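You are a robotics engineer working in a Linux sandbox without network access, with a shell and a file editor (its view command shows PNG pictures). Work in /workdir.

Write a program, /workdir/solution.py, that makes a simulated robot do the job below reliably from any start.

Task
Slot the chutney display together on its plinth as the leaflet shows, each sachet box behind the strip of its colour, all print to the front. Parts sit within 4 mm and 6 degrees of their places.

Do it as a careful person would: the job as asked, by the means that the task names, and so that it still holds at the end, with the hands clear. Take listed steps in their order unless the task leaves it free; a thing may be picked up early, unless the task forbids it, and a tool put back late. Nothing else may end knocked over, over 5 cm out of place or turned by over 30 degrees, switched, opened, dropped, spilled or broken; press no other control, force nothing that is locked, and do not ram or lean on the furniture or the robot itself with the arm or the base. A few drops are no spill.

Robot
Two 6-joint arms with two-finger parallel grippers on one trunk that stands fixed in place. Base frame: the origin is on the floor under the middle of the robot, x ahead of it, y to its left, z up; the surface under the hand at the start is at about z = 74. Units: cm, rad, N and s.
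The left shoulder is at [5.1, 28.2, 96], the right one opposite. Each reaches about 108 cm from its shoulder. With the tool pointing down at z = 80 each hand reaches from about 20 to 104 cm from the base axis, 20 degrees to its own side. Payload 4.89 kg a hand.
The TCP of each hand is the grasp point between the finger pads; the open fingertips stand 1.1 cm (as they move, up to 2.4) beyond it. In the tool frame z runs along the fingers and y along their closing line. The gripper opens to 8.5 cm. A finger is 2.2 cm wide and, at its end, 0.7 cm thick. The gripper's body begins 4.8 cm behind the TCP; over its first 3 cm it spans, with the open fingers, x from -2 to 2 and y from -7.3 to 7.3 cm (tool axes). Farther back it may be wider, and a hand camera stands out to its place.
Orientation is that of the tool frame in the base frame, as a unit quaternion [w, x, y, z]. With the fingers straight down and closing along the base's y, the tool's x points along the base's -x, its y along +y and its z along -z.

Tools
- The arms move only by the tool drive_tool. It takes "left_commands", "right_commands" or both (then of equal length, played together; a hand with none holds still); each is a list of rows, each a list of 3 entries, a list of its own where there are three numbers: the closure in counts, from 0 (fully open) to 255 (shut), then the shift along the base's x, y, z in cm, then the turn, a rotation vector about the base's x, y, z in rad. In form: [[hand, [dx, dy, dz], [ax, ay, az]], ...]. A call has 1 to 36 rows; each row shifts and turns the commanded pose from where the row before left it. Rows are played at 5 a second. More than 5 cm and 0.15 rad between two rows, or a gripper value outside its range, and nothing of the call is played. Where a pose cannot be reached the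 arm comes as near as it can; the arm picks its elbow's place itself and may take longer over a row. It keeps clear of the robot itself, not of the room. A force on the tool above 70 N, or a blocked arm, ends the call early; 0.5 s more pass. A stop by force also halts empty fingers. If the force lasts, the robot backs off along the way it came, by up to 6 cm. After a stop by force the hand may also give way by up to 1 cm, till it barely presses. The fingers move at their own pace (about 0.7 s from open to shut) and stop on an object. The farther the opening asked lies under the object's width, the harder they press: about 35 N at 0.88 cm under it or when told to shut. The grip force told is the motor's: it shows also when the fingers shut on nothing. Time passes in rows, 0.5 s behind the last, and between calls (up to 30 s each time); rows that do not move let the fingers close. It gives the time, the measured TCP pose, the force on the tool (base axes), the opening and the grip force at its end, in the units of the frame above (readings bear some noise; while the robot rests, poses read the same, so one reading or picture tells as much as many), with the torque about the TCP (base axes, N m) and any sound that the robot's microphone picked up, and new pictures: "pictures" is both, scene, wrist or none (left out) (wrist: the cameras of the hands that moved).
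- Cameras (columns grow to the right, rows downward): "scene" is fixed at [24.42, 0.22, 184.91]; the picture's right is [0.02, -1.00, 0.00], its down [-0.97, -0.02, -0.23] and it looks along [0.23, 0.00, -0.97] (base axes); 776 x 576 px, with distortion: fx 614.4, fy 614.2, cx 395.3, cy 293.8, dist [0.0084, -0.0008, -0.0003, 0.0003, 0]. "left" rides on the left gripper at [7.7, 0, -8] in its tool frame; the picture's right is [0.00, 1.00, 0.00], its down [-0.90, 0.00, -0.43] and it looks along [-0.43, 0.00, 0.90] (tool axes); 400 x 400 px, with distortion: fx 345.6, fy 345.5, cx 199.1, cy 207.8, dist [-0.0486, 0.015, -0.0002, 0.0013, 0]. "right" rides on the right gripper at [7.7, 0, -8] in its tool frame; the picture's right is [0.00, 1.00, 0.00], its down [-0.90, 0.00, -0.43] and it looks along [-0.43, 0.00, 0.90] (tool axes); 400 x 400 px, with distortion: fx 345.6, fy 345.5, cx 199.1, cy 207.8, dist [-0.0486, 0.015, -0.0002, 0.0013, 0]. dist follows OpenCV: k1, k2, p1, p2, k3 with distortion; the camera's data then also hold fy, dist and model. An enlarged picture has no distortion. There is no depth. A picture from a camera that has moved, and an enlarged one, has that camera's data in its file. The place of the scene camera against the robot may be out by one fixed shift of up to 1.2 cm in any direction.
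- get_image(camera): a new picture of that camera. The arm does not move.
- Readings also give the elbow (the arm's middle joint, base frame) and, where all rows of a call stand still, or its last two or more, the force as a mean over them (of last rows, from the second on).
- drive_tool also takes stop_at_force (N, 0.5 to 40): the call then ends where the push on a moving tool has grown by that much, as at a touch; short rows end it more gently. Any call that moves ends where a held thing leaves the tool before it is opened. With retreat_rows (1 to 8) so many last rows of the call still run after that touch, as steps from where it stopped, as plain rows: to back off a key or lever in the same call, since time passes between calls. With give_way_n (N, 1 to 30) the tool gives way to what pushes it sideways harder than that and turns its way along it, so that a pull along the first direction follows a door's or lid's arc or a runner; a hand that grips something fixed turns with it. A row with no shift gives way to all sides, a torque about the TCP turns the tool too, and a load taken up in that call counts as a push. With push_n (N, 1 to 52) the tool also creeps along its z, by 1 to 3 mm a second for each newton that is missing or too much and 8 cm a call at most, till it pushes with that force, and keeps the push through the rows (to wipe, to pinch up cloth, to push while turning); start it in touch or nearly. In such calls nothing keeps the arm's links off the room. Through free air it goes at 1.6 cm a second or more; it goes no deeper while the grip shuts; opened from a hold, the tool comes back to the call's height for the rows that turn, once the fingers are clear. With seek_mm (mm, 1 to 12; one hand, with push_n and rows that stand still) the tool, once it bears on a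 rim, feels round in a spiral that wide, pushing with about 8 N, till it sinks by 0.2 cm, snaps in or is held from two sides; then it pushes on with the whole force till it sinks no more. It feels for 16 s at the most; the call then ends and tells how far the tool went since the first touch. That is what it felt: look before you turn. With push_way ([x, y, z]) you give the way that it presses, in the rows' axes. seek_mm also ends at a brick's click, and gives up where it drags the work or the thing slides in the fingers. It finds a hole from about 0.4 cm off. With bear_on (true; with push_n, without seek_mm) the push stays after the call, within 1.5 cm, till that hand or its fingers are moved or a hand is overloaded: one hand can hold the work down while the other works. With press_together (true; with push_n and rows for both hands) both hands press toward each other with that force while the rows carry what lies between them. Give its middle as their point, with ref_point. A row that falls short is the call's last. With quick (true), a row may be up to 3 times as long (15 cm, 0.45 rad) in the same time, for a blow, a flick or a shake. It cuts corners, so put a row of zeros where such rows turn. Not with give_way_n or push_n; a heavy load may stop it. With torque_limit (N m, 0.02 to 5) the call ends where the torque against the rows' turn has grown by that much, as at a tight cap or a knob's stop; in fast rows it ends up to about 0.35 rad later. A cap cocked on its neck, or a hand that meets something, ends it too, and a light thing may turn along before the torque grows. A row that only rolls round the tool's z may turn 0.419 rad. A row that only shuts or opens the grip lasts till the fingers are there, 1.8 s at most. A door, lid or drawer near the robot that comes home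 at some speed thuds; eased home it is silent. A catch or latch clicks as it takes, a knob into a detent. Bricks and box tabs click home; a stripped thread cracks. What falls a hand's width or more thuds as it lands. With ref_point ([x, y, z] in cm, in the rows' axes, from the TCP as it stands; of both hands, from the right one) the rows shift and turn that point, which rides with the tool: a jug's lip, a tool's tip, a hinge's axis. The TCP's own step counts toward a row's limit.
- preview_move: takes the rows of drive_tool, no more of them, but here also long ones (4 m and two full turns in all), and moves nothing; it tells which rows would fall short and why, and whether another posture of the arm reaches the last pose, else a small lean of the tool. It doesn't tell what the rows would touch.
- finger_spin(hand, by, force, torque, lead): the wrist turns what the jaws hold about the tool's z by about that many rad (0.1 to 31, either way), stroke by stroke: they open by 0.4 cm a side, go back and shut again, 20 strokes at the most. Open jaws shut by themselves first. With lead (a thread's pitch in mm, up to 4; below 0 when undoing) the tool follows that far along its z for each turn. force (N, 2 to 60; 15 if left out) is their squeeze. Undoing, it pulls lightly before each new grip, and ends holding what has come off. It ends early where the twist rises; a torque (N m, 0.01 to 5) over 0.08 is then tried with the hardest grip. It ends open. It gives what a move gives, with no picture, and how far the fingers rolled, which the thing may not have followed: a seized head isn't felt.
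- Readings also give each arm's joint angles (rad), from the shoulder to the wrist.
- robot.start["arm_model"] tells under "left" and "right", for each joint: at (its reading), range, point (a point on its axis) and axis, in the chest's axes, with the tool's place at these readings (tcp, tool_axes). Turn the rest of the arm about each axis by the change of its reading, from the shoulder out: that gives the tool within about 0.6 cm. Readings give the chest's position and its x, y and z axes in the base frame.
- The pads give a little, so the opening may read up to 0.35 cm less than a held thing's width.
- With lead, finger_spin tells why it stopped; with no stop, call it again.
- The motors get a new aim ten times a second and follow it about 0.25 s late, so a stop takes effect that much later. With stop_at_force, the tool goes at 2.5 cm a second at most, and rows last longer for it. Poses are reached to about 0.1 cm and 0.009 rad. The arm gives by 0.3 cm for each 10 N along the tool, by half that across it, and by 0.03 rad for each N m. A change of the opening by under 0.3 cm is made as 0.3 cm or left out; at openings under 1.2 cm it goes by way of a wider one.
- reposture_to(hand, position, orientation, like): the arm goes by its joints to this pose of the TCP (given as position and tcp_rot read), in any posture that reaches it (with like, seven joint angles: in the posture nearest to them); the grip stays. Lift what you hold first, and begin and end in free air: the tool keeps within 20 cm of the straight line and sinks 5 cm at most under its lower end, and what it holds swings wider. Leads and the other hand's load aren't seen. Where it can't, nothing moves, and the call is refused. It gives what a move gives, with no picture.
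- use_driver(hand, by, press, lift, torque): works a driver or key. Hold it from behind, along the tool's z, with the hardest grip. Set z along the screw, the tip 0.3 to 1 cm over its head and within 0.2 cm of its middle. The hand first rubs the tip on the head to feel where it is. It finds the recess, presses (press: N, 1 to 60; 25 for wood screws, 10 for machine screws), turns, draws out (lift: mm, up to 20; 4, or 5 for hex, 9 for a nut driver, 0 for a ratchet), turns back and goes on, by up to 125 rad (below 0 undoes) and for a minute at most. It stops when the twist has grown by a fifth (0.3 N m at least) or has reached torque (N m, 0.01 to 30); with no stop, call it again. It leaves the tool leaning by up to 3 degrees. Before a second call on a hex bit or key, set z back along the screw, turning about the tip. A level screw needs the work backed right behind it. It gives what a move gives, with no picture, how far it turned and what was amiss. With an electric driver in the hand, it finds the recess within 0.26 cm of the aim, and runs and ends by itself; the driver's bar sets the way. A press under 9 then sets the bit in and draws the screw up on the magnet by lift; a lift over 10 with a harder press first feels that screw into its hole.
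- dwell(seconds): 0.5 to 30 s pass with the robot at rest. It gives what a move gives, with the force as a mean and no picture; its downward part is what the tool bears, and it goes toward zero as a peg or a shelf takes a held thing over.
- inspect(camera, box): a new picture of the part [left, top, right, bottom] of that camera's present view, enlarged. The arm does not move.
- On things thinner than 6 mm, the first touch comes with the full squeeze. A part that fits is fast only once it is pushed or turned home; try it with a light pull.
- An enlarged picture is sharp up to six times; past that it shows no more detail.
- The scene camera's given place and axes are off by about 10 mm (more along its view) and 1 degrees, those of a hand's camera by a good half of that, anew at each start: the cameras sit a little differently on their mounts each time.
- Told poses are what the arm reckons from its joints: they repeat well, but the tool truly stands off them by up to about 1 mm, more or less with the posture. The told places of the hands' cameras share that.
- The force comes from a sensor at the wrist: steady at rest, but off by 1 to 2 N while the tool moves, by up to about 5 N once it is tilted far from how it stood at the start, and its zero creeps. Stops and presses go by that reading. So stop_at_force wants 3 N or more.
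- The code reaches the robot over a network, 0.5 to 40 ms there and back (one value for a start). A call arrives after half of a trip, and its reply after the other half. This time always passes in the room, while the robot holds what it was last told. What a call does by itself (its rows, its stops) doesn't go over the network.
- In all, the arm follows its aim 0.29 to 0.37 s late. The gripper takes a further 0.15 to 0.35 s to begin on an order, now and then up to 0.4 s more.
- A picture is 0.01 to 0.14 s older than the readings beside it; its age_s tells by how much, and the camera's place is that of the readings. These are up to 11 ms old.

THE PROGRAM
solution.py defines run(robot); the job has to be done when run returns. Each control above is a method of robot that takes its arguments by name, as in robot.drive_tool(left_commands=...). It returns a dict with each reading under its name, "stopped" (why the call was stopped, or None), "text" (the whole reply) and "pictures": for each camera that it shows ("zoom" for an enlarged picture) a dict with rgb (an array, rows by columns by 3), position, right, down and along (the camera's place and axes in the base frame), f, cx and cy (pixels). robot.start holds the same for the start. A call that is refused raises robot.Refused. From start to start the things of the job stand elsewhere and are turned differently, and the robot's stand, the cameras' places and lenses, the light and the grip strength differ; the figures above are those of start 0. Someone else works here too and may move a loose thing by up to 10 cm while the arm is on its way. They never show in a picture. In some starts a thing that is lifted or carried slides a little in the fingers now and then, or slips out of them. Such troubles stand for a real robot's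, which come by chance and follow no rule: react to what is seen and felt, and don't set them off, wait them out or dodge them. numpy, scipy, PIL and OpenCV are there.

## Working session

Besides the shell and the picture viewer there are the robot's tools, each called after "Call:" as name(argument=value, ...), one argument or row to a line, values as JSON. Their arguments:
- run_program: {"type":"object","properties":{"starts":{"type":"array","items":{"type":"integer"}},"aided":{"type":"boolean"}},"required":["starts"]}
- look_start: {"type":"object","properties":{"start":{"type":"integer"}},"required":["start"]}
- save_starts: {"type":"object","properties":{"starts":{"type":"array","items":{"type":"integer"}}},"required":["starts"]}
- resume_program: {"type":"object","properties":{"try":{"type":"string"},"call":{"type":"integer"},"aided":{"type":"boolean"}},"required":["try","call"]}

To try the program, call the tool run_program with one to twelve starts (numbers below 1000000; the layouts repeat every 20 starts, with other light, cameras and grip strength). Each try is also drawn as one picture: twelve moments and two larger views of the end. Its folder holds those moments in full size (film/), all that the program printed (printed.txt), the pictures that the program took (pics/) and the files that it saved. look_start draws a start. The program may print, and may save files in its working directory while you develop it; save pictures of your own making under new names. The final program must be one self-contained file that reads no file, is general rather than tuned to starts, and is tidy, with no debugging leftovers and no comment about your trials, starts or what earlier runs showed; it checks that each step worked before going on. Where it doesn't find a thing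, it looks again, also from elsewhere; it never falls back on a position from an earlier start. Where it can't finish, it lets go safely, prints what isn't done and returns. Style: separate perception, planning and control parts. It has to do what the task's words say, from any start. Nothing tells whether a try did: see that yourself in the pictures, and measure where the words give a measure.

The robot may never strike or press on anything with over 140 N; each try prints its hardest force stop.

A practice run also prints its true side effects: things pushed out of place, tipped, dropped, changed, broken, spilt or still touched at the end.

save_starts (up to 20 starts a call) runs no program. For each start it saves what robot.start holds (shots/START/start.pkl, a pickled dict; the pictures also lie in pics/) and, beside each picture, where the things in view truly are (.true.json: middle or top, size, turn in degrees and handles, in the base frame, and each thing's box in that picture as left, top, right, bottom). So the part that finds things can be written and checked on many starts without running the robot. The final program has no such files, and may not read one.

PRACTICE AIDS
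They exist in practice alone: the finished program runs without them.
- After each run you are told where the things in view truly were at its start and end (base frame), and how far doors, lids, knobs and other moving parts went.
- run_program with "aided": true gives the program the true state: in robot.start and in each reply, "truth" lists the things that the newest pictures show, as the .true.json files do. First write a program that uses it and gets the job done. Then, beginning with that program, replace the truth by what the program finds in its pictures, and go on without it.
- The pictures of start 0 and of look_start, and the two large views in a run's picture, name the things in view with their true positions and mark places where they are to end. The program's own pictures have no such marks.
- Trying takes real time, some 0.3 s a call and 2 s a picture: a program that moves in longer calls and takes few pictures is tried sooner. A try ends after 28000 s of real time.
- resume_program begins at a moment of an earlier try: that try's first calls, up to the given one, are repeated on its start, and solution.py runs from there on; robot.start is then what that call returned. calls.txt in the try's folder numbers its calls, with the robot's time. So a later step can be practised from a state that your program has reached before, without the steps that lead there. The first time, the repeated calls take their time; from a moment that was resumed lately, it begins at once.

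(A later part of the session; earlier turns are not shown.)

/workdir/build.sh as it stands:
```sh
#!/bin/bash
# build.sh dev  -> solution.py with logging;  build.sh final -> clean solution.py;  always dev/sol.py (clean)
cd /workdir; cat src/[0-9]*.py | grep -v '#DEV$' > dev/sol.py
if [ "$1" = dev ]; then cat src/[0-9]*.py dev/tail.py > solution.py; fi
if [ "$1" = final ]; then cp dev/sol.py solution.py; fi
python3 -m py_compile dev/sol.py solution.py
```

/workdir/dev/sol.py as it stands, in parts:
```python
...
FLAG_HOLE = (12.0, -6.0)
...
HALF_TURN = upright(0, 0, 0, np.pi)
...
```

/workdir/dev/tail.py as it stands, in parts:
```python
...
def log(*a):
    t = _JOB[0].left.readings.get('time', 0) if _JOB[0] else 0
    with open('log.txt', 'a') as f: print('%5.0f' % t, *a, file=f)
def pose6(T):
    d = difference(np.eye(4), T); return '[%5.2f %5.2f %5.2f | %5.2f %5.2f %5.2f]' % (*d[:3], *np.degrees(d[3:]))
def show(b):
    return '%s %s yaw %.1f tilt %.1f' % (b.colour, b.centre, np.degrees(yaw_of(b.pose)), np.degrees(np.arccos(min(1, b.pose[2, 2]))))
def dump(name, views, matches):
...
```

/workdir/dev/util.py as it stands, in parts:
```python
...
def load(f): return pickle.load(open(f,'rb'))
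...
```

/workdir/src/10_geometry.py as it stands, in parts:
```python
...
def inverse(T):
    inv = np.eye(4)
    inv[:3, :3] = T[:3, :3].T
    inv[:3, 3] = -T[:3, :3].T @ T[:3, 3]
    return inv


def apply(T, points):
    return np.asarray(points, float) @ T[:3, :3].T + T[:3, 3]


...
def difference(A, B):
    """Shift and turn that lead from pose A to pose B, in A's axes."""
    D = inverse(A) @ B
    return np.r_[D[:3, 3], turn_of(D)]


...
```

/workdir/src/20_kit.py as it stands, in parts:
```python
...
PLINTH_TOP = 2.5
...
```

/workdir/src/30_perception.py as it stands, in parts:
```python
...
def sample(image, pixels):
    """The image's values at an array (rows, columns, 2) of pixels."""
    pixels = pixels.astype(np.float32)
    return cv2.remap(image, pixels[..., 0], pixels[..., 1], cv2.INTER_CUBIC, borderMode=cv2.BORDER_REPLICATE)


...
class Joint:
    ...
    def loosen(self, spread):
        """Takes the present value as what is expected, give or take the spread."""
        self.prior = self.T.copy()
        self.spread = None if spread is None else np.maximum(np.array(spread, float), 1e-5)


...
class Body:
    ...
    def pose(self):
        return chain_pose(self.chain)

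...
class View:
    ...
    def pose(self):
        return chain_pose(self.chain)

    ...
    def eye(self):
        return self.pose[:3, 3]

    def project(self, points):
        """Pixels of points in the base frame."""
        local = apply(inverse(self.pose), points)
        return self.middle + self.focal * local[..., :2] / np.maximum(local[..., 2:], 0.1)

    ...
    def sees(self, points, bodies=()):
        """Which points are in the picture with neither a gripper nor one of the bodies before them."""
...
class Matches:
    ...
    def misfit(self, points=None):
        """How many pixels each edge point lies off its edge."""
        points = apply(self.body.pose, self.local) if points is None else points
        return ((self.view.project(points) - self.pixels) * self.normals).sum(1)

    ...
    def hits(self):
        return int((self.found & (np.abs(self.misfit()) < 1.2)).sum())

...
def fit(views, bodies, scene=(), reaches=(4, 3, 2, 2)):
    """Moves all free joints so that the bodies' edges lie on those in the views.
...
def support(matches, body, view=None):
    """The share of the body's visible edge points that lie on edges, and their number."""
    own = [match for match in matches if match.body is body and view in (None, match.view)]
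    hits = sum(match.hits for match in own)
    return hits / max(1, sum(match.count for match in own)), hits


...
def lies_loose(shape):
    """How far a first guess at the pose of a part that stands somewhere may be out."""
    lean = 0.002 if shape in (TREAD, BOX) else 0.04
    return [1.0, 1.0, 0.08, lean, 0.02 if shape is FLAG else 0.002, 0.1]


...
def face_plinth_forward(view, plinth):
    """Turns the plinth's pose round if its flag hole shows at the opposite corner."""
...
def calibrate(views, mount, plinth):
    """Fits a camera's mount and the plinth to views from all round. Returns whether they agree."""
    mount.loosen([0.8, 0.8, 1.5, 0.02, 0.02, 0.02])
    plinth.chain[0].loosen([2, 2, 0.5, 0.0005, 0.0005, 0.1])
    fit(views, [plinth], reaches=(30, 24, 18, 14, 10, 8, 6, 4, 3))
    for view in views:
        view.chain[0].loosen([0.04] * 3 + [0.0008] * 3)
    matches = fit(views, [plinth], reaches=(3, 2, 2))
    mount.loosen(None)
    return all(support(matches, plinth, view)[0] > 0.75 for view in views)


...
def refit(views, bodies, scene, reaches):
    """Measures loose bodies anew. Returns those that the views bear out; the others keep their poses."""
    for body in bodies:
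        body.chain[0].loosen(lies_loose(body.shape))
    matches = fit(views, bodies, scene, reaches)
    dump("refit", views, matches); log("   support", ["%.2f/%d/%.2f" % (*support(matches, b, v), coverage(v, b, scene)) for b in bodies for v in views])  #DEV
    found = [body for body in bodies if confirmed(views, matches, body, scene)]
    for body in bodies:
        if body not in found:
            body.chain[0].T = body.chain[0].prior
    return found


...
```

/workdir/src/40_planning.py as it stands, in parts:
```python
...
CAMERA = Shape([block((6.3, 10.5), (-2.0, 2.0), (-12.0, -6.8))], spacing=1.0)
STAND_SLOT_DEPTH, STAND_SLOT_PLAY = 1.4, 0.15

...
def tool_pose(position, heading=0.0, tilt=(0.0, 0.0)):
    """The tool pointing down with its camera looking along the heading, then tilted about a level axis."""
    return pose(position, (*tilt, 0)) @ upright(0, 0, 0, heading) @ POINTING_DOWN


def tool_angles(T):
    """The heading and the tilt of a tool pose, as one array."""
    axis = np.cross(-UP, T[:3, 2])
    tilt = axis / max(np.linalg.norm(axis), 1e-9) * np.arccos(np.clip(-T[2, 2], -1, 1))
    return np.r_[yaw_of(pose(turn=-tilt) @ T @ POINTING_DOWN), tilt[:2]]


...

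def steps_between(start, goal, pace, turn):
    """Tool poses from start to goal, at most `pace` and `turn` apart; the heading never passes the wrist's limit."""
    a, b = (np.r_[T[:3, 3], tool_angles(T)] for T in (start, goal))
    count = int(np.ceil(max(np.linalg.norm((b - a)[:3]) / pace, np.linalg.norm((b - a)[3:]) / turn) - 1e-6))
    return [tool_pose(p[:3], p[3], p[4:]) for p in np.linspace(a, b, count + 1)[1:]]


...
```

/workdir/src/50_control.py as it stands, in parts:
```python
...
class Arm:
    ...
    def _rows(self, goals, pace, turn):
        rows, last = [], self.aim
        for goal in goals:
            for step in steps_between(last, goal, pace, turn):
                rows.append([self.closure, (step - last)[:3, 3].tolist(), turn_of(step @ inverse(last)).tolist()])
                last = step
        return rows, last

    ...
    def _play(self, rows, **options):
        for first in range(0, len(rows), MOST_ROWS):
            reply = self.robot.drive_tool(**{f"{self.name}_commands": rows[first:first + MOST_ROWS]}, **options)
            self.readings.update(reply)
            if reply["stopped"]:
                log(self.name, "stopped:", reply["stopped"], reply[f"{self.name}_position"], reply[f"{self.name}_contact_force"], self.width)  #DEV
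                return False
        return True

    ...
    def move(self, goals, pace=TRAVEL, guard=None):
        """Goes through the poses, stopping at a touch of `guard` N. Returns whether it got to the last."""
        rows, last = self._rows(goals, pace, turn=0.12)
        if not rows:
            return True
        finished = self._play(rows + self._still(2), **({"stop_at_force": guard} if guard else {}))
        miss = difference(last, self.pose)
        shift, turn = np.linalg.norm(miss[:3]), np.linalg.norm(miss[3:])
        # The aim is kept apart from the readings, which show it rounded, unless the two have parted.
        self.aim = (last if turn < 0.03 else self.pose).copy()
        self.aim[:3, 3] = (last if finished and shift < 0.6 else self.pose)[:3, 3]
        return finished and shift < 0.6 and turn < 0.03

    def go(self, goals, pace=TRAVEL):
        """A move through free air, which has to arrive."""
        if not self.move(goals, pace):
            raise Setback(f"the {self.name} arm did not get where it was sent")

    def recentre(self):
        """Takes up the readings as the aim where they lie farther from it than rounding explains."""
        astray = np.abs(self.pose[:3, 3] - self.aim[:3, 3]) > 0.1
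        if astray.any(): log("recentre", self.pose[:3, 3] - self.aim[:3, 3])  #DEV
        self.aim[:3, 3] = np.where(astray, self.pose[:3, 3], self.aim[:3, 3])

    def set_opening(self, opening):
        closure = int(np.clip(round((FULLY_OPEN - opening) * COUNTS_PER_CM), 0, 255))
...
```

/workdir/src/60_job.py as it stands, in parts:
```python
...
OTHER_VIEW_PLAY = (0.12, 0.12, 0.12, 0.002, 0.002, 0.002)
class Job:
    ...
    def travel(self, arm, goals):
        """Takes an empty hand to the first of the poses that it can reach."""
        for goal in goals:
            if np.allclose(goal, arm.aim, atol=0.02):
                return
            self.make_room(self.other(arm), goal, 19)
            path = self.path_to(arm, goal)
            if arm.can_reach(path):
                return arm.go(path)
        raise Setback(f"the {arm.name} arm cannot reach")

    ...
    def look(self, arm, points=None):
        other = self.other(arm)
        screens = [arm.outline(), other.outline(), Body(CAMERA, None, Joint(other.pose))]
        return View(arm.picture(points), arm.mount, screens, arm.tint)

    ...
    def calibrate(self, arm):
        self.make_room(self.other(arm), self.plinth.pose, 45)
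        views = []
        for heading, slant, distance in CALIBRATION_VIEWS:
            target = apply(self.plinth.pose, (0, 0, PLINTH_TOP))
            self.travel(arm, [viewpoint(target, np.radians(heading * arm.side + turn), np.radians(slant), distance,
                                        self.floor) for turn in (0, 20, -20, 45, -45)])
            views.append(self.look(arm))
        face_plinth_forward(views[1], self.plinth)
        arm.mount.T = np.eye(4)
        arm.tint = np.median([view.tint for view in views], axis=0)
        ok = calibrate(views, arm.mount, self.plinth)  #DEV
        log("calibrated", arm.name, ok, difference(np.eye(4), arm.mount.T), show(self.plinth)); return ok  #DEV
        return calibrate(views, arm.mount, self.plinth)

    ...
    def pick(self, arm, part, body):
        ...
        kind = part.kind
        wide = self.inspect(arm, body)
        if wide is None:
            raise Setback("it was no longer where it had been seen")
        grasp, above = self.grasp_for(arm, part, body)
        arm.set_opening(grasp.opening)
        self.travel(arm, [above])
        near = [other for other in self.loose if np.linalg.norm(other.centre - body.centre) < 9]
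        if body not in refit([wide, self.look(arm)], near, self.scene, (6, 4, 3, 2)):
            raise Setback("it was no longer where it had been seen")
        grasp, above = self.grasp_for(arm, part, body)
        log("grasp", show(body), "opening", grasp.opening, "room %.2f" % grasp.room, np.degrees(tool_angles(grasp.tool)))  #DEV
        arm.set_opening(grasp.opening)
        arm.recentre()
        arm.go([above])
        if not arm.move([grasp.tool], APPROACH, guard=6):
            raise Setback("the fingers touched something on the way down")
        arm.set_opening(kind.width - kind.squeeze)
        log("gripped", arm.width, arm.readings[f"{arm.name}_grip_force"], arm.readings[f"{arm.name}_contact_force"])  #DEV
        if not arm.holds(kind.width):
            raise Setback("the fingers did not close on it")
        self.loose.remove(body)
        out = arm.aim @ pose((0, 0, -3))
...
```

```bash
cd /workdir && cat > dev/ed.py <<'EOF'
def sub(path, old, new, cnt=1):
    path = '/workdir/src/' + {'g':'10_geometry.py','k':'20_kit.py','p':'30_perception.py','l':'40_planning.py','c':'50_control.py','j':'60_job.py'}.get(path, path)
    s = open(path).read()
    assert s.count(old) >= 1, (path, old)
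    open(path, 'w').write(s.replace(old, new) if cnt == 0 else s.replace(old, new, cnt))
EOF
python3 - <<'EOF'
import sys; sys.path.insert(0,'dev')
from ed import sub
sub('c', '''        rows, last = [], self.aim
        for goal in goals:
            for step in steps_between(last, goal, pace, turn):''', '''        rows, last = [], self.aim
        for goal in goals:
            for step in steps_between(last, whole_steps(last, goal), pace, turn):''')
sub('c', '''        # The aim is kept apart from the readings, which show it rounded, unless the two have parted.
        self.aim = (last if turn < 0.03 else self.pose).copy()
        self.aim[:3, 3] = (last if finished and shift < 0.6 else self.pose)[:3, 3]
''', '''        # The tilt is carried on from the command, so that the drive's rounding of it does not add up.
        tilt = tool_angles(last if turn < 0.03 else self.pose)[1:]
        self.aim = tool_pose(self.pose[:3, 3], tool_angles(self.pose)[0], tilt)
''')
sub('c', '''    def recentre(self):
        """Takes up the readings as the aim where they lie farther from it than rounding explains."""
        astray = np.abs(self.pose[:3, 3] - self.aim[:3, 3]) > 0.1
        if astray.any(): log("recentre", self.pose[:3, 3] - self.aim[:3, 3])  #DEV
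        self.aim[:3, 3] = np.where(astray, self.pose[:3, 3], self.aim[:3, 3])

''', '')
sub('l', '''def steps_between(''', '''def whole_steps(start, goal):
    """The tool pose nearest to the goal whose position and heading lie whole steps of the drive from the start's."""
    a, b = (np.r_[T[:3, 3], tool_angles(T)] for T in (start, goal))
    b[:4] = a[:4] + np.round((b - a)[:4] / DRIVE_STEP) * DRIVE_STEP
    return tool_pose(b[:3], b[3], b[4:])


def steps_between(''')
sub('l', '''STAND_SLOT_DEPTH, STAND''', '''DRIVE_STEP = np.array([0.1, 0.1, 0.1, np.radians(0.5)])  # of x, y, z and heading
STAND_SLOT_DEPTH, STAND''')
sub('j', "        arm.recentre()\n        arm.go([above])", "        arm.go([above])")
sub('j', "            arm.recentre()\n", "")
sub('j', "if np.allclose(goal, arm.aim, atol=0.02):", "if np.all(np.abs(difference(goal, arm.aim)) < (0.15,) * 3 + (0.015,) * 3):")
# close calibration view
sub('j', '''            views.append(self.look(arm))
        face_plinth_forward(views[1], self.plinth)
''', '''            views.append(self.look(arm))
        face_plinth_forward(views[1], self.plinth)
        self.travel(arm, [tool_pose(apply(self.plinth.pose, (0, 3, PLINTH_TOP + 6)))])
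        views.append(self.look(arm))
''')
sub('p', '''    """Fits a camera's mount and the plinth to views from all round. Returns whether they agree."""''', '''    """Fits a camera's mount and the plinth to views from all round, the last of them from close by.

    Returns whether they agree.
    """''')
sub('p', '''    fit(views, [plinth], reaches=(30, 24, 18, 14, 10, 8, 6, 4, 3))
''', '''    fit(views[:-1], [plinth], reaches=(30, 24, 18, 14, 10, 8, 6, 4, 3))
''')
sub('p', '''    matches = fit(views, [plinth], reaches=(3, 2, 2))
    mount.loosen(None)
''', '''    matches = fit(views, [plinth], reaches=(8, 5, 3, 2, 2))
    dump("calibrate", views[-1:], matches); log("   support", ["%.2f/%d" % support(matches, plinth, v) for v in views], [pose6(inverse(v.chain[0].prior) @ v.chain[0].T)[:19] for v in views])  #DEV
    mount.loosen(None)
''')
sub('p', '''        return int((self.found & (np.abs(self.misfit()) < 1.2)).sum())''', '''        pixels_per_cm = self.view.focal[0] / np.linalg.norm(apply(self.body.pose, self.local) - self.view.eye, axis=1)
        return int((self.found & (np.abs(self.misfit()) < np.maximum(1.2, 0.07 * pixels_per_cm))).sum())''')
sub('j', '''        if body not in refit([wide, self.look(arm)]''', '''        wide.chain[0].loosen(OTHER_VIEW_PLAY)
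        if body not in refit([wide, self.look(arm)]''')
sub('p', '''        body.chain[0].loosen(lies_loose(body.shape))
    matches''', '''        body.chain[0].loosen(lies_loose(body.shape))
    matches''')
EOF
sed -i 's/def show(b):/def show(b):/; s/\x27stopped:\x27/\x27stopped:\x27/' dev/tail.py
sed -i 's/log(self.name, "stopped:", reply\["stopped"\],/log(self.name, "stopped:", reply["stopped"][:70],/' src/50_control.py
./build.sh dev
```

```text
(no output)
```

Call:
run_program(
  starts=[0],
)

```text
start 0: the program ran to its end; ended at 409 s after 293 calls; force stops 0; side effects: none; picture: runs/013_start0/film.png
truly, at the start (base frame, cm): display plinth middle [53.8, 4.0, 75.2], turned -91.0 degrees; stepped rib middle [62.3, 39.2, 84.0], turned -80.0 degrees; stepped rib middle [67.2, 40.1, 84.0], turned -80.0 degrees; stepped rib middle [72.1, 40.9, 84.0], turned -80.0 degrees; display tread middle [36.8, -25.5, 75.6], turned -93.0 degrees; orange front strip middle [47.5, 36.5, 77.6], turned -80.0 degrees; mango sachet box middle [63.1, -20.5, 76.8], turned -91.0 degrees; display tread middle [45.1, -25.8, 75.6], turned -93.0 degrees; green front strip middle [52.4, 37.4, 77.6], turned -80.0 degrees; mint sachet box middle [38.5, 1.6, 76.8], turned -94.0 degrees; display tread middle [53.3, -26.2, 75.6], turned -93.0 degrees; purple front strip middle [42.6, 35.6, 77.6], turned -80.0 degrees; date sachet box middle [67.5, -22.0, 76.8], turned -90.0 degrees; red header board middle [57.3, 38.3, 81.1], turned -80.0 degrees; star flag middle [60.8, -35.6, 85.2], turned -88.0 degrees; leaflet middle [79.4, -18.0, 87.3], turned -90.0 degrees
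truly, at the end (base frame, cm): display plinth middle [53.8, 4.0, 75.2], turned -91.0 degrees; stepped rib middle [53.9, 11.5, 83.9], turned -1.0 degrees; stepped rib middle [53.8, 4.0, 83.9], turned -1.0 degrees; stepped rib middle [53.7, -3.5, 83.9], turned -1.0 degrees; display tread middle [47.5, 4.1, 80.6], turned -90.0 degrees; orange front strip middle [47.5, 36.5, 77.6], turned -80.0 degrees; mango sachet box middle [63.1, -20.5, 76.8], turned -91.0 degrees; display tread middle [53.5, 4.0, 85.1], turned -91.0 degrees; green front strip middle [52.4, 37.4, 77.6], turned -80.0 degrees; mint sachet box middle [38.5, 1.6, 76.8], turned -94.0 degrees; display tread middle [59.5, 3.9, 89.6], turned 89.0 degrees; purple front strip middle [42.6, 35.6, 77.6], turned -80.0 degrees; date sachet box middle [67.5, -22.0, 76.8], turned -90.0 degrees; red header board middle [57.3, 38.3, 81.1], turned -80.0 degrees; star flag middle [60.8, -35.6, 85.2], turned -88.0 degrees; leaflet middle [79.4, -18.0, 87.3], turned -90.0 degrees
342 SETBACK top tread it did not sit right after letting go
358 SETBACK top tread it was no longer where it had been seen
370 SETBACK top tread it was no longer where it had been seen
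409 SETBACK top tread it did not sit right after letting go
Not done: top tread
```

```bash
cd /workdir && grep -v "dump\|search" runs/013*/log.txt | cut -c1-230
```

```text
   27    support ['0.91/303', '0.98/319', '0.99/320', '0.99/325', '0.92/340', '0.88/102'] ['[-0.00 -0.00 -0.02 ', '[ 0.00 -0.01 -0.03 ', '[-0.00  0.02 -0.01 ', '[ 0.02 -0.00  0.02 ', '[ 0.01  0.01 -0.04 ', '[-0.04 -0.02  0.08 ']
   27 calibrated right True [-0.08 -0.02  2.03 -0.   -0.01  0.01] maroon [53.86  3.97 75.3 ] yaw 89.2 tilt 0.0
   52    support ['0.92/305', '0.99/320', '1.00/324', '0.99/321', '0.91/331', '0.94/100'] ['[ 0.00 -0.01 -0.04 ', '[ 0.01 -0.01 -0.00 ', '[-0.00  0.00  0.02 ', '[-0.01  0.02 -0.03 ', '[ 0.01 -0.01 -0.01 ', '[-0.01  0.01  0.06 ']
   52 calibrated left True [0.15 0.5  1.36 0.01 0.   0.01] maroon [53.75  3.93 75.14] yaw -90.7 tilt 0.0
   90    support ['0.96/168/1.00', '0.84/205/1.00', '0.89/237/1.00']
   90 inspect gold [62.25 39.08 83.93] yaw -79.3 tilt 1.1 True 3 3
   96    support ['0.96/168/1.00', '0.58/57/0.42', '0.85/206/0.98', '0.92/134/1.00', '0.87/231/1.00', '0.98/119/1.00']
   96 grasp gold [62.18 39.14 83.93] yaw -79.4 tilt 0.8 opening 2.7 room 0.70 [-79.35  -0.13  -0.75]
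  102 gripped 0.52 32.7 [0.3, -1.0, -0.2]
  114    support ['0.95/200', '0.95/70', '0.98/257', '0.97/116'] slip [-0.02 -0.02  0.01 |  0.03  0.28 -0.02] plinth [ 0.03  0.00  0.04 |  0.00 -0.00 -0.02] view [ 0.02 -0.12 -0.02 | -
  114 line up left rib [-0.07  0.05 -0.09 | -0.15  0.30 -0.25] ribs [0. 0.]
  120 lowered left rib 0.01 [0.0, -0.4, 4.0] [0.12, 0.25, 0.0]
  120    support ['0.88/140', '0.91/223'] slip [-0.11  0.00 -0.00 | -0.07  0.52  0.06] plinth [-0.04  0.04  0.06 |  0.00 -0.00 -0.03] view [ 0.00 -0.06 -0.01 | -
  120 seated? [-0.05  0.03 -0.02 | -0.04  0.09  0.27]
  126    support ['0.92/203', '0.96/125', '0.91/222', '0.87/159'] slip [-0.03  0.03 -0.02 | -0.13 -0.04  0.09] plinth [-0.01 -0.01 -0.03 |  0.00 -0.00  0.02] view [ 0.02 -0.13  0.01 |  
  126 PLACED left rib [-0.03  0.03 -0.02 | -0.13 -0.04  0.09]
  133    support ['0.86/228/1.00', '0.88/214/1.00']
  133 inspect gold [67.18 39.98 83.93] yaw -79.3 tilt 1.0 True 2 2
  139    support ['0.83/220/1.00', '0.99/116/1.00', '0.86/208/0.97', '0.94/133/1.00']
  139 grasp gold [67.1  39.96 83.91] yaw -79.4 tilt 0.8 opening 2.7 room 0.70 [-79.41  -0.18  -0.74]
  146 gripped 0.52 32.8 [-0.5, 0.2, 0.6]
  157    support ['0.92/195', '0.92/69', '0.95/250', '0.84/108'] slip [ 0.03 -0.00  0.06 |  0.12  0.23  0.06] plinth [-0.01 -0.00 -0.03 |  0.00 -0.01  0.05] view [-0.02 -0.14  0.00 |  
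  157 line up middle rib [-0.07 -0.09 -0.03 | -0.11  0.26  0.06] ribs [0. 0.]
  163 lowered middle rib -0.00 [0.2, 0.0, 3.4] [0.04, 0.22, -0.01]
  163    support ['0.94/149', '0.80/197'] slip [-0.02  0.00 -0.00 | -0.04  0.49 -0.01] plinth [-0.05  0.02  0.10 |  0.00 -0.00 -0.10] view [-0.00 -0.07  0.02 | -
  163 seated? [ 0.01  0.01 -0.02 |  0.05  0.06  0.23]
  170    support ['0.86/198', '0.95/112', '0.83/204', '0.85/152'] slip [ 0.00  0.01 -0.00 |  0.02 -0.02  0.02] plinth [-0.06 -0.02 -0.00 |  0.00 -0.01 -0.02] view [ 0.01 -0.14  0.01 |  
  170 PLACED middle rib [ 0.00  0.01 -0.00 |  0.02 -0.02  0.02]
  177    support ['0.89/236/1.00']
  177 inspect gold [72.08 40.88 83.95] yaw -79.3 tilt 1.0 True 1 1
  184    support ['0.87/232/1.00', '0.96/114/1.00']
  184 grasp gold [72.06 40.89 83.94] yaw -79.4 tilt 0.8 opening 2.7 room 3.06 [-79.36  -0.22  -0.76]
  190 gripped 0.52 33.0 [0.3, -0.3, 0.1]
  202    support ['0.95/208', '0.96/71', '0.90/177', '0.83/70'] slip [-0.02 -0.02  0.03 |  0.07  0.27 -0.04] plinth [ 0.00  0.02 -0.04 |  0.00 -0.00  0.04] view [ 0.01 -0.11  0.03 |  
  202 line up right rib [-0.19  0.04  0.06 |  0.06  0.42 -0.09] ribs [0. 0.]
  208 lowered right rib 0.01 [-0.9, 0.5, 4.0] [0.05, -0.05, 0.04]
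  208    support ['0.93/155', '0.91/162'] slip [-0.08  0.00 -0.03 |  0.05  0.49 -0.12] plinth [-0.01  0.04  0.09 |  0.00 -0.00 -0.12] view [ 0.00 -0.06  0.01 |  
  208 seated? [ 0.04  0.01 -0.01 |  0.08  0.07  0.10]
  215    support ['0.92/215', '0.96/123', '0.91/162', '0.62/81'] slip [ 0.03  0.03  0.00 |  0.09 -0.05  0.04] plinth [ 0.00 -0.02  0.03 | -0.00 -0.00 -0.04] view [ 0.02 -0.10  0.01 |  
  215 PLACED right rib [ 0.03  0.03  0.00 |  0.09 -0.05  0.04]
  224    support ['0.94/168/1.00', '0.81/149/1.00']
  224 inspect cream [ 36.81 -25.5   75.6 ] yaw -92.5 tilt 0.1 True 2 2
  230    support ['0.94/168/1.00', '1.00/34/1.00', '0.82/152/1.00', '0.96/92/1.00']
  230 grasp cream [ 36.74 -25.43  75.58] yaw -92.6 tilt 0.2 opening 5.9 room 1.81 [87.4   0.09  0.17]
  236 gripped 4.55 20.0 [-0.3, 0.4, 1.0]
  246    support ['0.91/106', '0.93/56', '0.80/170', '0.52/14'] slip [ 0.04 -0.00 -0.00 | -0.62 -0.04  0.00] plinth [-0.04  0.04  0.08 |  0.00  0.01  0.03] view [ 0.09 -0.03 -0.18 | -
  246 line up lowest tread [ 0.18  0.02 -0.10 | -0.66 -0.12  0.18] ribs [-0.05  0.01]
  251 lowered lowest tread -0.02 [-0.3, 0.0, 2.0] [0.03, -0.01, 0.02]
  251    support ['0.92/96', '0.77/147'] slip [ 0.23 -0.01  0.16 | -0.35  0.35  0.12] plinth [ 0.14 -0.07 -0.07 |  0.00  0.00 -0.04] view [-0.02 -0.01 -0.09 |  
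  251 seated? [ 0.03  0.09 -0.10 |  0.10 -0.34  0.10]
  255    support ['0.95/143', '0.96/82', '0.74/147', '0.73/36'] slip [-0.04 -0.03 -0.04 | -0.93  0.09  0.39] plinth [-0.07 -0.07  0.04 |  0.01  0.01 -0.13] view [ 0.10 -0.01 -0.15 |  
  255 PLACED lowest tread [ 0.00 -0.03 -0.04 | -0.93  0.09  0.39]
  266    support ['0.77/142/1.00', '0.96/170/1.00']
  266 inspect cream [ 45.11 -25.88  75.64] yaw -92.7 tilt 0.3 True 2 2
  273    support ['0.78/145/1.00', '0.96/91/1.00', '0.95/169/1.00', '0.97/32/1.00']
  273 grasp cream [ 45.05 -25.81  75.57] yaw -92.6 tilt 0.3 opening 5.9 room 1.80 [87.38  0.09  0.31]
  278 gripped 4.55 20.0 [0.2, 0.2, 0.7]
  288    support ['0.84/101', '0.92/55', '0.55/87', '0.88/7'] slip [ 0.02  0.02  0.11 | -0.70 -0.06  0.38] plinth [ 0.01  0.02 -0.01 |  0.00  0.00  0.11] view [ 0.07  0.00 -0.16 |  
  288 line up middle tread [ 0.02 -0.07 -0.03 | -0.51 -0.02 -0.59] ribs [-0.07 -0.01]
  293 lowered middle tread -0.04 [-0.3, 0.2, 0.5] [-0.02, -0.02, 0.02]
  293    support ['0.91/92', '0.58/89'] slip [ 0.14 -0.00  0.16 | -0.28  0.03  0.32] plinth [ 0.14  0.00 -0.07 |  0.01 -0.00  0.04] view [ 0.01  0.02 -0.07 |  
  293 seated? [-0.02 -0.01 -0.01 |  0.32 -0.02 -0.01]
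  297    support ['0.93/140', '0.95/82', '0.55/85', '0.64/14'] slip [-0.05 -0.07 -0.06 | -0.90  0.08  0.07] plinth [-0.12 -0.05  0.06 |  0.01  0.00  0.01] view [ 0.09  0.01 -0.18 |  
  297 PLACED middle tread [ 0.01 -0.05 -0.06 | -0.90  0.08  0.07]
  308    support ['0.79/147/1.00']
  308 inspect cream [ 53.39 -26.26  75.63] yaw 87.4 tilt 0.3 True 1 1
  315    support ['0.79/146/1.00', '0.92/88/1.00']
  315 grasp cream [ 53.38 -26.32  75.57] yaw 87.3 tilt 0.3 opening 5.9 room 2.43 [-92.65  -0.09   0.32]
  320 gripped 4.55 19.7 [-0.1, 0.4, 1.0]
  334    support ['0.79/93', '0.93/54', '0.69/83', '0.00/0'] slip [ 0.13 -0.01 -0.02 | -0.98 -0.17  0.16] plinth [-0.04 -0.02 -0.00 | -0.00  0.00  0.03] view [ 0.07  0.01 -0.18 |  
  334 line up top tread [ 0.13 -0.02 -0.06 | -1.19  0.16 -0.31] ribs [-0.02  0.01]
  338 lowered top tread 0.01 [0.0, 0.4, 1.2] [-0.04, 0.0, 0.01]
  338    support ['0.82/83', '0.75/95'] slip [ 0.21 -0.00  0.13 | -1.12  0.09  0.11] plinth [ 0.19  0.02 -0.18 |  0.01 -0.01  0.11] view [ 0.02  0.06 -0.13 |  
  338 seated? [-0.04  0.05  0.06 | -0.28 -0.49  0.11]
  342    support ['0.83/103', '0.10/8', '0.71/90', '0.25/3'] slip [ 0.62  0.63 -0.84 |  2.14 -2.53 -1.45] plinth [-0.15 -0.12  0.07 |  0.00 -0.01  0.10] view [ 0.12  0.09 -0.28 |  
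  342 PLACED top tread [ 0.64  0.66 -0.84 |  2.14 -2.53 -1.45]
  342 SETBACK top tread it did not sit right after letting go
  352    support ['0.71/109/1.00']
  352 inspect cream [59.86  3.8  88.85] yaw -91.3 tilt 3.4 True 1 1
  358    support ['0.71/117/1.00', '0.58/47/0.96']
  358 SETBACK top tread it was no longer where it had been seen
  364    support ['0.73/120/1.00']
  364 inspect cream [59.81  3.89 89.  ] yaw -91.4 tilt 3.3 True 1 1
  370    support ['0.75/125/0.97', '0.58/48/1.00']
  370 SETBACK top tread it was no longer where it had been seen
  377    support ['0.72/121/1.00']
  377 inspect cream [59.75  3.89 89.1 ] yaw -91.4 tilt 3.3 True 1 1
  383    support ['0.77/134/1.00', '0.64/54/1.00']
  383 grasp cream [59.52  4.03 89.36] yaw -91.0 tilt 3.3 opening 5.9 room 0.59 [89.01 -2.49 -2.11]
  388 gripped 4.55 20.3 [0.0, 0.1, 1.1]
  398    support ['0.77/83', '0.81/46', '0.58/72', '0.00/0'] slip [ 0.30 -0.03 -0.31 | -1.87 -2.22 -0.44] plinth [ 0.00 -0.01  0.02 |  0.00  0.00 -0.03] view [ 0.06  0.03 -0.15 |  
  398 line up top tread [ 0.24 -0.07  0.23 | -1.84  1.97  0.64] ribs [-0.05 -0.  ]
  399    support ['0.81/85', '0.89/49', '0.62/77', '0.00/0'] slip [ 0.19 -0.02 -0.33 | -2.43 -2.20 -0.43] plinth [-0.03 -0.03  0.00 |  0.00 -0.00 -0.01] view [ 0.07  0.02 -0.18 |  
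  399 line up top tread [-0.16  0.04  0.01 | -0.69 -0.05  0.14] ribs [-0.04 -0.  ]
  404 lowered top tread -0.03 [-0.5, 0.3, 2.1] [0.02, 0.0, 0.03]
  404    support ['0.92/91', '0.73/93'] slip [ 0.32 -0.01 -0.07 | -2.08 -1.62 -0.08] plinth [ 0.17 -0.09 -0.18 |  0.01 -0.01  0.08] view [-0.04  0.01 -0.16 |  
  404 seated? [ 0.06  0.05 -0.08 |  0.14 -0.62 -0.37]
  409    support ['0.84/115', '0.09/7', '0.75/95', '0.25/2'] slip [ 0.12  0.08 -0.22 | -0.21 -0.82 -0.47] plinth [-0.16 -0.06  0.03 |  0.01 -0.01  0.13] view [ 0.15  0.08 -0.22 |  
  409 PLACED top tread [ 0.15  0.12 -0.22 | -0.21 -0.82 -0.47]
  409 SETBACK top tread it did not sit right after letting go
```

```bash
cd /workdir && grep "dump" runs/013*/log.txt | awk '$1>=330 && $1<=345'; cd runs/013_start0; python3 -c "
import cv2,numpy as np,re
n=[int(l.split()[2]) for l in open('log.txt') if 'dump' in l and 330<=int(l.split()[0])<=345]
cv2.imwrite('/tmp/a.jpg',np.vstack([cv2.imread('d%03d.jpg'%k) for k in (n[0],n[-1])]))"
```

```text
  334    dump 30 measure
  338    dump 31 measure
  342    dump 32 measure
```

View /tmp/a.jpg

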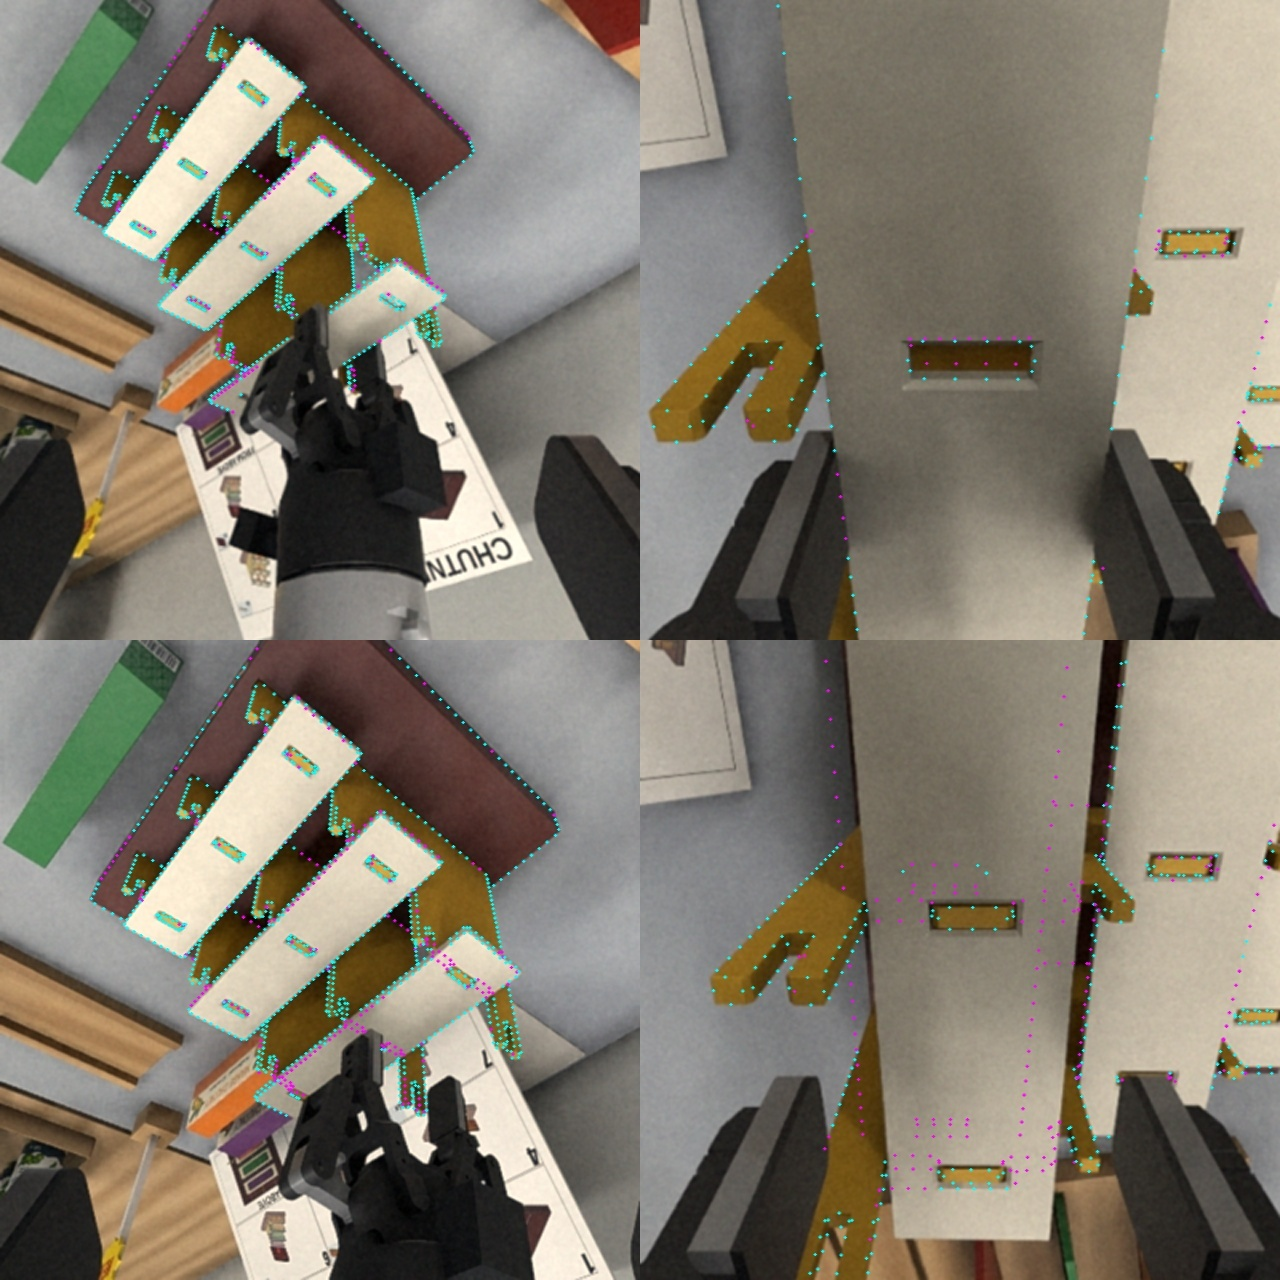

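```bash
cd /workdir && python3 - <<'EOF'
import sys; sys.path.insert(0,'dev')
from ed import sub
sub('p', '''def face_plinth_forward(view, plinth):
    """Turns the plinth's pose round if its flag hole shows at the opposite corner."""
    holes = np.array([[apply(plinth.pose @ turn, (FLAG_HOLE[0] + dx, FLAG_HOLE[1], PLINTH_TOP - 0.1))
                       for dx in (0, -2.2)] for turn in (np.eye(4), HALF_TURN)])
    brightness = sample(view.hsv[..., 2], view.project(holes))
    darkening = np.where(view.sees(holes[:, 0]), brightness[:, 0] / np.maximum(brightness[:, 1], 1), 0.75)
    if darkening[1] < darkening[0]:
        plinth.chain[0].T = plinth.pose @ HALF_TURN
''', '''def face_plinth_forward(views, plinth):
    """Turns the plinth's pose round if its flag hole shows at the opposite corner."""
    holes = np.array([[apply(plinth.pose @ turn, (FLAG_HOLE[0] + dx, FLAG_HOLE[1], PLINTH_TOP - 0.1))
                       for dx in (0, -2.2)] for turn in (np.eye(4), HALF_TURN)])
    darkening = np.zeros(2)
    for view in views:
        brightness = sample(view.hsv[..., 2], view.project(holes))
        darkening += view.sees(holes[:, 0]) * (1 - brightness[:, 0] / np.maximum(brightness[:, 1], 1))
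    log("   hole", darkening)  #DEV
    if darkening[1] > darkening[0]:
        plinth.chain[0].T = plinth.pose @ HALF_TURN
''')
sub('p', '''    mount.loosen(None)
''', '''    mount.loosen(None)
    face_plinth_forward(views, plinth)
''')
sub('p', '''    mount.loosen(None)
    face_plinth_forward(views, plinth)
    return all(support(matches, plinth, view)[0] > 0.75 for view in views)
''', '''    agreed = all(support(matches, plinth, view)[0] > 0.65 for view in views)
    mount.loosen(None)
    face_plinth_forward(views, plinth)
    return agreed
''')
sub('j', '''        face_plinth_forward(views[1], self.plinth)
        self.travel(arm, [tool_pose(apply(self.plinth.pose, (0, 3, PLINTH_TOP + 6)))])
''', '''        self.travel(arm, [tool_pose(self.plinth.pose[:3, 3] + (3, 0, PLINTH_TOP + 6))])
''')
sub('j', '''        fit(views[:1], [body], self.scene, (22, 14, 9))
''', '''        if len(body.chain) > 2:
            fit(views[:1], [body], self.scene, (22, 14, 9))
''')
EOF
./build.sh dev
cat > dev/lg.sh <<'EOF'
#!/bin/bash
# lg.sh run [from_time] [to_time]: compact log
grep -v "dump\|search" /workdir/runs/$1/log.txt | awk -v a=${2:-0} -v b=${3:-99999} '$1>=a && $1<=b' | sed "s/['\"]//g; s/  */ /g" | cut -c1-${W:-200}
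EOF
chmod +x dev/lg.sh
```

```text
(no output)
```

Call:
run_program(
  starts=[0],
)

```text
start 0: the program ran to its end; ended at 426 s after 306 calls; force stops 1, the hardest at 87 N; side effects: none; picture: runs/014_start0/film.png
truly, at the start (base frame, cm): display plinth middle [53.8, 4.0, 75.2], turned -91.0 degrees; stepped rib middle [62.3, 39.2, 84.0], turned -80.0 degrees; stepped rib middle [67.2, 40.1, 84.0], turned -80.0 degrees; stepped rib middle [72.1, 40.9, 84.0], turned -80.0 degrees; display tread middle [36.8, -25.5, 75.6], turned -93.0 degrees; orange front strip middle [47.5, 36.5, 77.6], turned -80.0 degrees; mango sachet box middle [63.1, -20.5, 76.8], turned -91.0 degrees; display tread middle [45.1, -25.8, 75.6], turned -93.0 degrees; green front strip middle [52.4, 37.4, 77.6], turned -80.0 degrees; mint sachet box middle [38.5, 1.6, 76.8], turned -94.0 degrees; display tread middle [53.3, -26.2, 75.6], turned -93.0 degrees; purple front strip middle [42.6, 35.6, 77.6], turned -80.0 degrees; date sachet box middle [67.5, -22.0, 76.8], turned -90.0 degrees; red header board middle [57.3, 38.3, 81.1], turned -80.0 degrees; star flag middle [60.8, -35.6, 85.2], turned -88.0 degrees; leaflet middle [79.4, -18.0, 87.3], turned -90.0 degrees
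truly, at the end (base frame, cm): display plinth middle [54.5, 3.4, 75.2], turned -94.0 degrees; stepped rib middle [55.4, 10.7, 84.3], turned -3.0 degrees; stepped rib middle [54.9, 3.2, 84.4], turned -3.0 degrees; stepped rib middle [54.4, -4.2, 84.4], turned -4.0 degrees; display tread middle [48.5, 3.7, 81.3], turned -94.0 degrees; orange front strip middle [45.8, 3.9, 80.6], turned -94.0 degrees; mango sachet box middle [63.1, -20.5, 76.8], turned -91.0 degrees; display tread middle [54.7, 3.2, 85.6], turned -94.0 degrees; green front strip middle [50.8, 3.8, 97.3], turned -91.0 degrees; mint sachet box middle [38.5, 1.6, 76.8], turned -94.0 degrees; display tread middle [60.9, 2.8, 89.8], turned 86.0 degrees; purple front strip middle [42.8, 4.8, 86.0], turned -90.0 degrees; date sachet box middle [67.5, -22.0, 76.8], turned -90.0 degrees; red header board middle [54.8, 5.1, 96.7], turned -90.0 degrees; star flag middle [60.8, -35.6, 85.2], turned -88.0 degrees; board stand middle [57.3, 4.9, 91.1], turned -90.0 degrees
426 SETBACK green strip it could not be lined up with its place
```

```bash
cd /workdir && dev/lg.sh 014_start0 0 60; dev/lg.sh 014_start0 338
```

```text
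 28 support [0.92/305, 1.00/323, 1.00/323, 1.00/328, 0.95/349, 0.90/97] [[ 0.00 -0.01 -0.03 , [ 0.01 -0.01 -0.02 , [-0.00 0.02 -0.02 , [ 0.01 -0.01 0.02 , [ 0.01 0.00 -0.04 , [-0.03 0.01 0.09 ]
 28 hole [ 4.44 -0.16]
 28 calibrated right True [-0.08 -0.01 2.05 -0. -0.01 0. ] maroon [53.85 3.99 75.29] yaw -90.7 tilt 0.0
 53 support [0.92/307, 1.00/322, 1.00/324, 0.99/322, 0.91/331, 0.82/88] [[ 0.01 0.01 -0.04 , [-0.00 -0.01 -0.02 , [-0.00 0.01 0.03 , [-0.01 0.02 -0.03 , [ 0.00 -0.01 -0.01 , [ 0.00 -0.00 0.06 ]
 53 hole [ 4.01 -0.28]
 53 calibrated left True [0.19 0.51 1.34 0.01 0. 0.01] maroon [53.75 3.94 75.16] yaw -90.8 tilt 0.0
 340 lowered top tread -0.05 [0.0, 0.3, 2.5] [-0.1, -0.01, -0.03]
 340 support [0.91/92, 0.75/96] slip [ 0.18 -0.00 0.13 | -1.00 0.90 -0.01] plinth [ 0.18 0.00 -0.13 | 0.01 -0.01 0.07] view [-0.02 0.01 -0.12 | 
 340 seated? [-0.05 0.06 -0.02 | 0.04 -0.39 -0.38]
 344 support [0.87/131, 0.97/85, 0.68/86, 0.09/2] slip [-0.07 -0.02 -0.04 | -1.15 0.16 0.07] plinth [-0.13 0.03 0.11 | -0.00 -0.00 -0.11] view [ 0.07 0.05 -0.16 | 
 344 PLACED top tread [-0.04 -0.00 -0.04 | -1.15 0.16 0.07]
 352 support [0.86/146/1.00, 0.89/151/1.00, 0.93/141/1.00]
 352 inspect orange [47.61 36.49 77.62] yaw 100.2 tilt 3.3 True 3 3
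 352 print (0.2904761904761905, np.False_)
 359 support [0.85/145/1.00, 0.73/58/1.00, 0.91/154/1.00, 0.93/80/1.00, 0.93/141/1.00, 0.53/42/0.33]
 359 grasp orange [47.51 36.42 77.79] yaw -79.8 tilt 3.4 opening 3.0 room 1.81 [-79.81 0.8 -3.31]
 364 gripped 0.52 32.5 [-0.3, -0.5, 0.5]
 375 support [0.98/177, 0.98/55, 0.70/123, 0.65/26] slip [ 0.15 -0.05 0.35 | -0.09 0.04 0.14] plinth [ 0.02 -0.07 -0.07 | -0.01 -0.01 -0.02] view [ 0.06 -0.17 -0.01 | 
 375 line up orange strip [-0.11 0.01 -0.21 | 0.17 0.07 -0.31] ribs [-0.02 0. ]
 383 lowered orange strip 0.13 [-0.6, -0.2, 7.5] [0.13, 0.12, 0.01]
 383 support [0.95/120, 0.72/119] slip [ 0.20 0.00 0.25 | -0.04 0.03 0.03] plinth [-0.08 0.05 0.09 | -0.00 -0.01 0.04] view [ 0.04 -0.08 -0.03 | -
 383 seated? [ 0.03 -0.01 0.14 | 0.21 -0.02 -0.24]
 388 support [0.98/165, 1.00/73, 0.76/126, 0.61/31] slip [-0.02 0.01 0.11 | 0.25 -0.06 -0.22] plinth [ 0.11 -0.07 -0.09 | -0.01 -0.01 -0.05] view [ 0.06 -0.18 -0.05 | 
 388 PLACED orange strip [ 0.00 0.01 0.11 | 0.25 -0.06 -0.22]
 399 support [0.81/159/1.00, 0.90/149/1.00]
 399 inspect green [52.55 37.35 77.63] yaw -79.7 tilt 3.4 True 2 2
 399 print (0.3484126984126984, np.True_)
 405 support [0.81/160/1.00, 0.81/34/1.00, 0.93/153/1.00, 0.86/91/0.98]
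 405 grasp green [52.47 37.4 77.64] yaw -79.9 tilt 2.6 opening 3.0 room 0.88 [-79.96 2.16 -11.38]
 411 gripped 0.64 34.1 [3.0, 0.6, 2.8]
 419 left stopped: stopped in row 4 (left hand): the force on the tool passed its limit a [50.47, 3.76, 101.13] [-3.1, -0.1, 2.1] 0.52
 420 left stopped: stopped in row 2 (left hand): the force on the tool changed by as much [50.48, 3.73, 101.28] [-1.9, -0.1, -1.1] 0.49
 420 support [0.97/175, 0.97/56, 0.57/80, 0.01/1] slip [ 0.04 -0.05 0.03 | -0.20 7.97 0.24] plinth [ 0.36 0.77 0.13 | -0.00 0.00 -2.53] view [ 0.06 0.05 0.06 | -
 420 line up green strip [-0.94 -0.45 7.97 | 5.26 6.95 2.49] ribs [0.14 0.01]
 421 left stopped: stopped in row 3 (left hand): the force on the tool changed by as much [50.51, 3.72, 101.33] [-1.8, -0.4, -1.5] 0.49
 421 support [0.97/174, 0.95/55, 0.57/84, 0.03/2] slip [-0.17 -0.06 0.01 | -0.34 7.92 0.30] plinth [ 0.22 0.06 0.00 | -0.00 -0.00 -0.16] view [ 0.01 -0.02 -0.04 | -
 421 line up green strip [-0.94 -0.46 8.04 | 5.46 7.17 2.76] ribs [0.12 0.01]
 423 left stopped: stopped in row 3 (left hand): the force on the tool changed by as much [50.48, 3.7, 101.33] [-1.9, -0.2, -1.0] 0.49
 423 support [0.93/166, 0.95/55, 0.62/89, 0.03/2] slip [-0.16 -0.06 0.04 | -0.38 7.84 0.26] plinth [ 0.03 -0.04 0.01 | -0.00 -0.00 -0.03] view [ 0.02 -0.05 -0.03 | -
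 423 line up green strip [-0.84 -0.42 7.99 | 5.65 6.52 2.26] ribs [0.09 0.01]
 424 left stopped: stopped in row 3 (left hand): the force on the tool changed by as much [50.42, 3.64, 101.26] [-2.3, -0.2, -0.5] 0.49
 424 support [0.96/172, 0.97/56, 0.61/84, 0.00/0] slip [-0.13 -0.06 -0.01 | -0.28 7.95 0.24] plinth [-0.06 0.00 0.00 | -0.00 -0.00 0.04] view [ 0.04 -0.03 -0.03 | -
 424 line up green strip [-0.70 -0.57 7.95 | 5.00 5.89 2.21] ribs [0.1 0.01]
 426 left stopped: stopped in row 3 (left hand): the force on the tool changed by as much [50.41, 3.61, 101.27] [-1.2, -0.2, -1.0] 0.49
 426 SETBACK green strip it could not be lined up with its place
```

```bash
cd /workdir && python3 - <<'EOF'
import json,glob
for s in (0,1,2,3):
    seen={}
    for f in glob.glob(f'shots/{s}/pics/*.true.json'):
        d=json.load(open(f)); d=d if isinstance(d,list) else d.get('things',d)
        for t in d: seen[(t['name'],tuple(t['centre']))]=t
    print(s,[(k[0][:9],t['tilt']) for k,t in seen.items()])
    for k,t in seen.items():
        if 'stand' in k[0] or 'rest' in k[0] or 'holder' in k[0]: print('   ',t)
EOF
grep -c . runs/014_start0/log.txt; ls runs/014_start0/pics | tail -42 | grep png | tr '\n' ' '; grep "dump" runs/014*/log.txt | awk '$1>=395 && $1<=420'
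```

```text
0 [('display p', 0), ('stepped r', 0), ('stepped r', 0), ('stepped r', 0), ('display t', 0), ('orange fr', 0), ('mango sac', 0), ('display t', 0), ('green fro', 0), ('mint sach', 0), ('display t', 0), ('purple fr', 0), ('date sach', 0), ('red heade', 0), ('star flag', 3), ('leaflet', 0)]
1 [('display p', 0), ('stepped r', 0), ('stepped r', 0), ('stepped r', 0), ('display t', 0), ('orange fr', 0), ('mango sac', 0), ('display t', 0), ('green fro', 0), ('mint sach', 0), ('display t', 0), ('purple fr', 0), ('date sach', 0), ('red heade', 0), ('star flag', 3), ('board sta', 0)]
    {'name': 'board stand', 'centre': [56.7, 29.1, 75.0], 'size': [23.0, 33.0, 2.0], 'yaw': -85.0, 'tilt': 0, 'foot_top_z': [74.0, 76.0], 'box': [175, -3, 411, 228]}
2 [('display p', 0), ('stepped r', 0), ('stepped r', 0), ('stepped r', 0), ('display t', 0), ('orange fr', 0), ('mango sac', 0), ('display t', 0), ('green fro', 0), ('mint sach', 0), ('display t', 0), ('purple fr', 0), ('date sach', 0), ('red heade', 0), ('star flag', 3), ('tread res', 0)]
    {'name': 'tread rest', 'centre': [49.6, -35.1, 74.7], 'size': [10.2, 23.0, 1.4], 'yaw': -94.0, 'tilt': 0, 'foot_top_z': [74.0, 75.4]}
3 [('display p', 0), ('stepped r', 0), ('stepped r', 0), ('stepped r', 0), ('display t', 0), ('orange fr', 0), ('mango sac', 0), ('display t', 0), ('green fro', 0), ('mint sach', 0), ('display t', 0), ('purple fr', 0), ('date sach', 0), ('red heade', 0), ('star flag', 3), ('leaflet', 0)]
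160
277_right.png 284_zoom.png 289_left.png 299_zoom.png 300_left.png 304_zoom.png 307_zoom.png 308_left.png 316_zoom.png 321_left.png 331_right.png 332_left.png 334_right.png 335_left.png 337_right.png 338_left.png 340_right.png 341_left.png 343_scene.png 344_left.png 345_right.png   399    dump 38 refit
  405    dump 39 refit
  420    dump 40 measure
```

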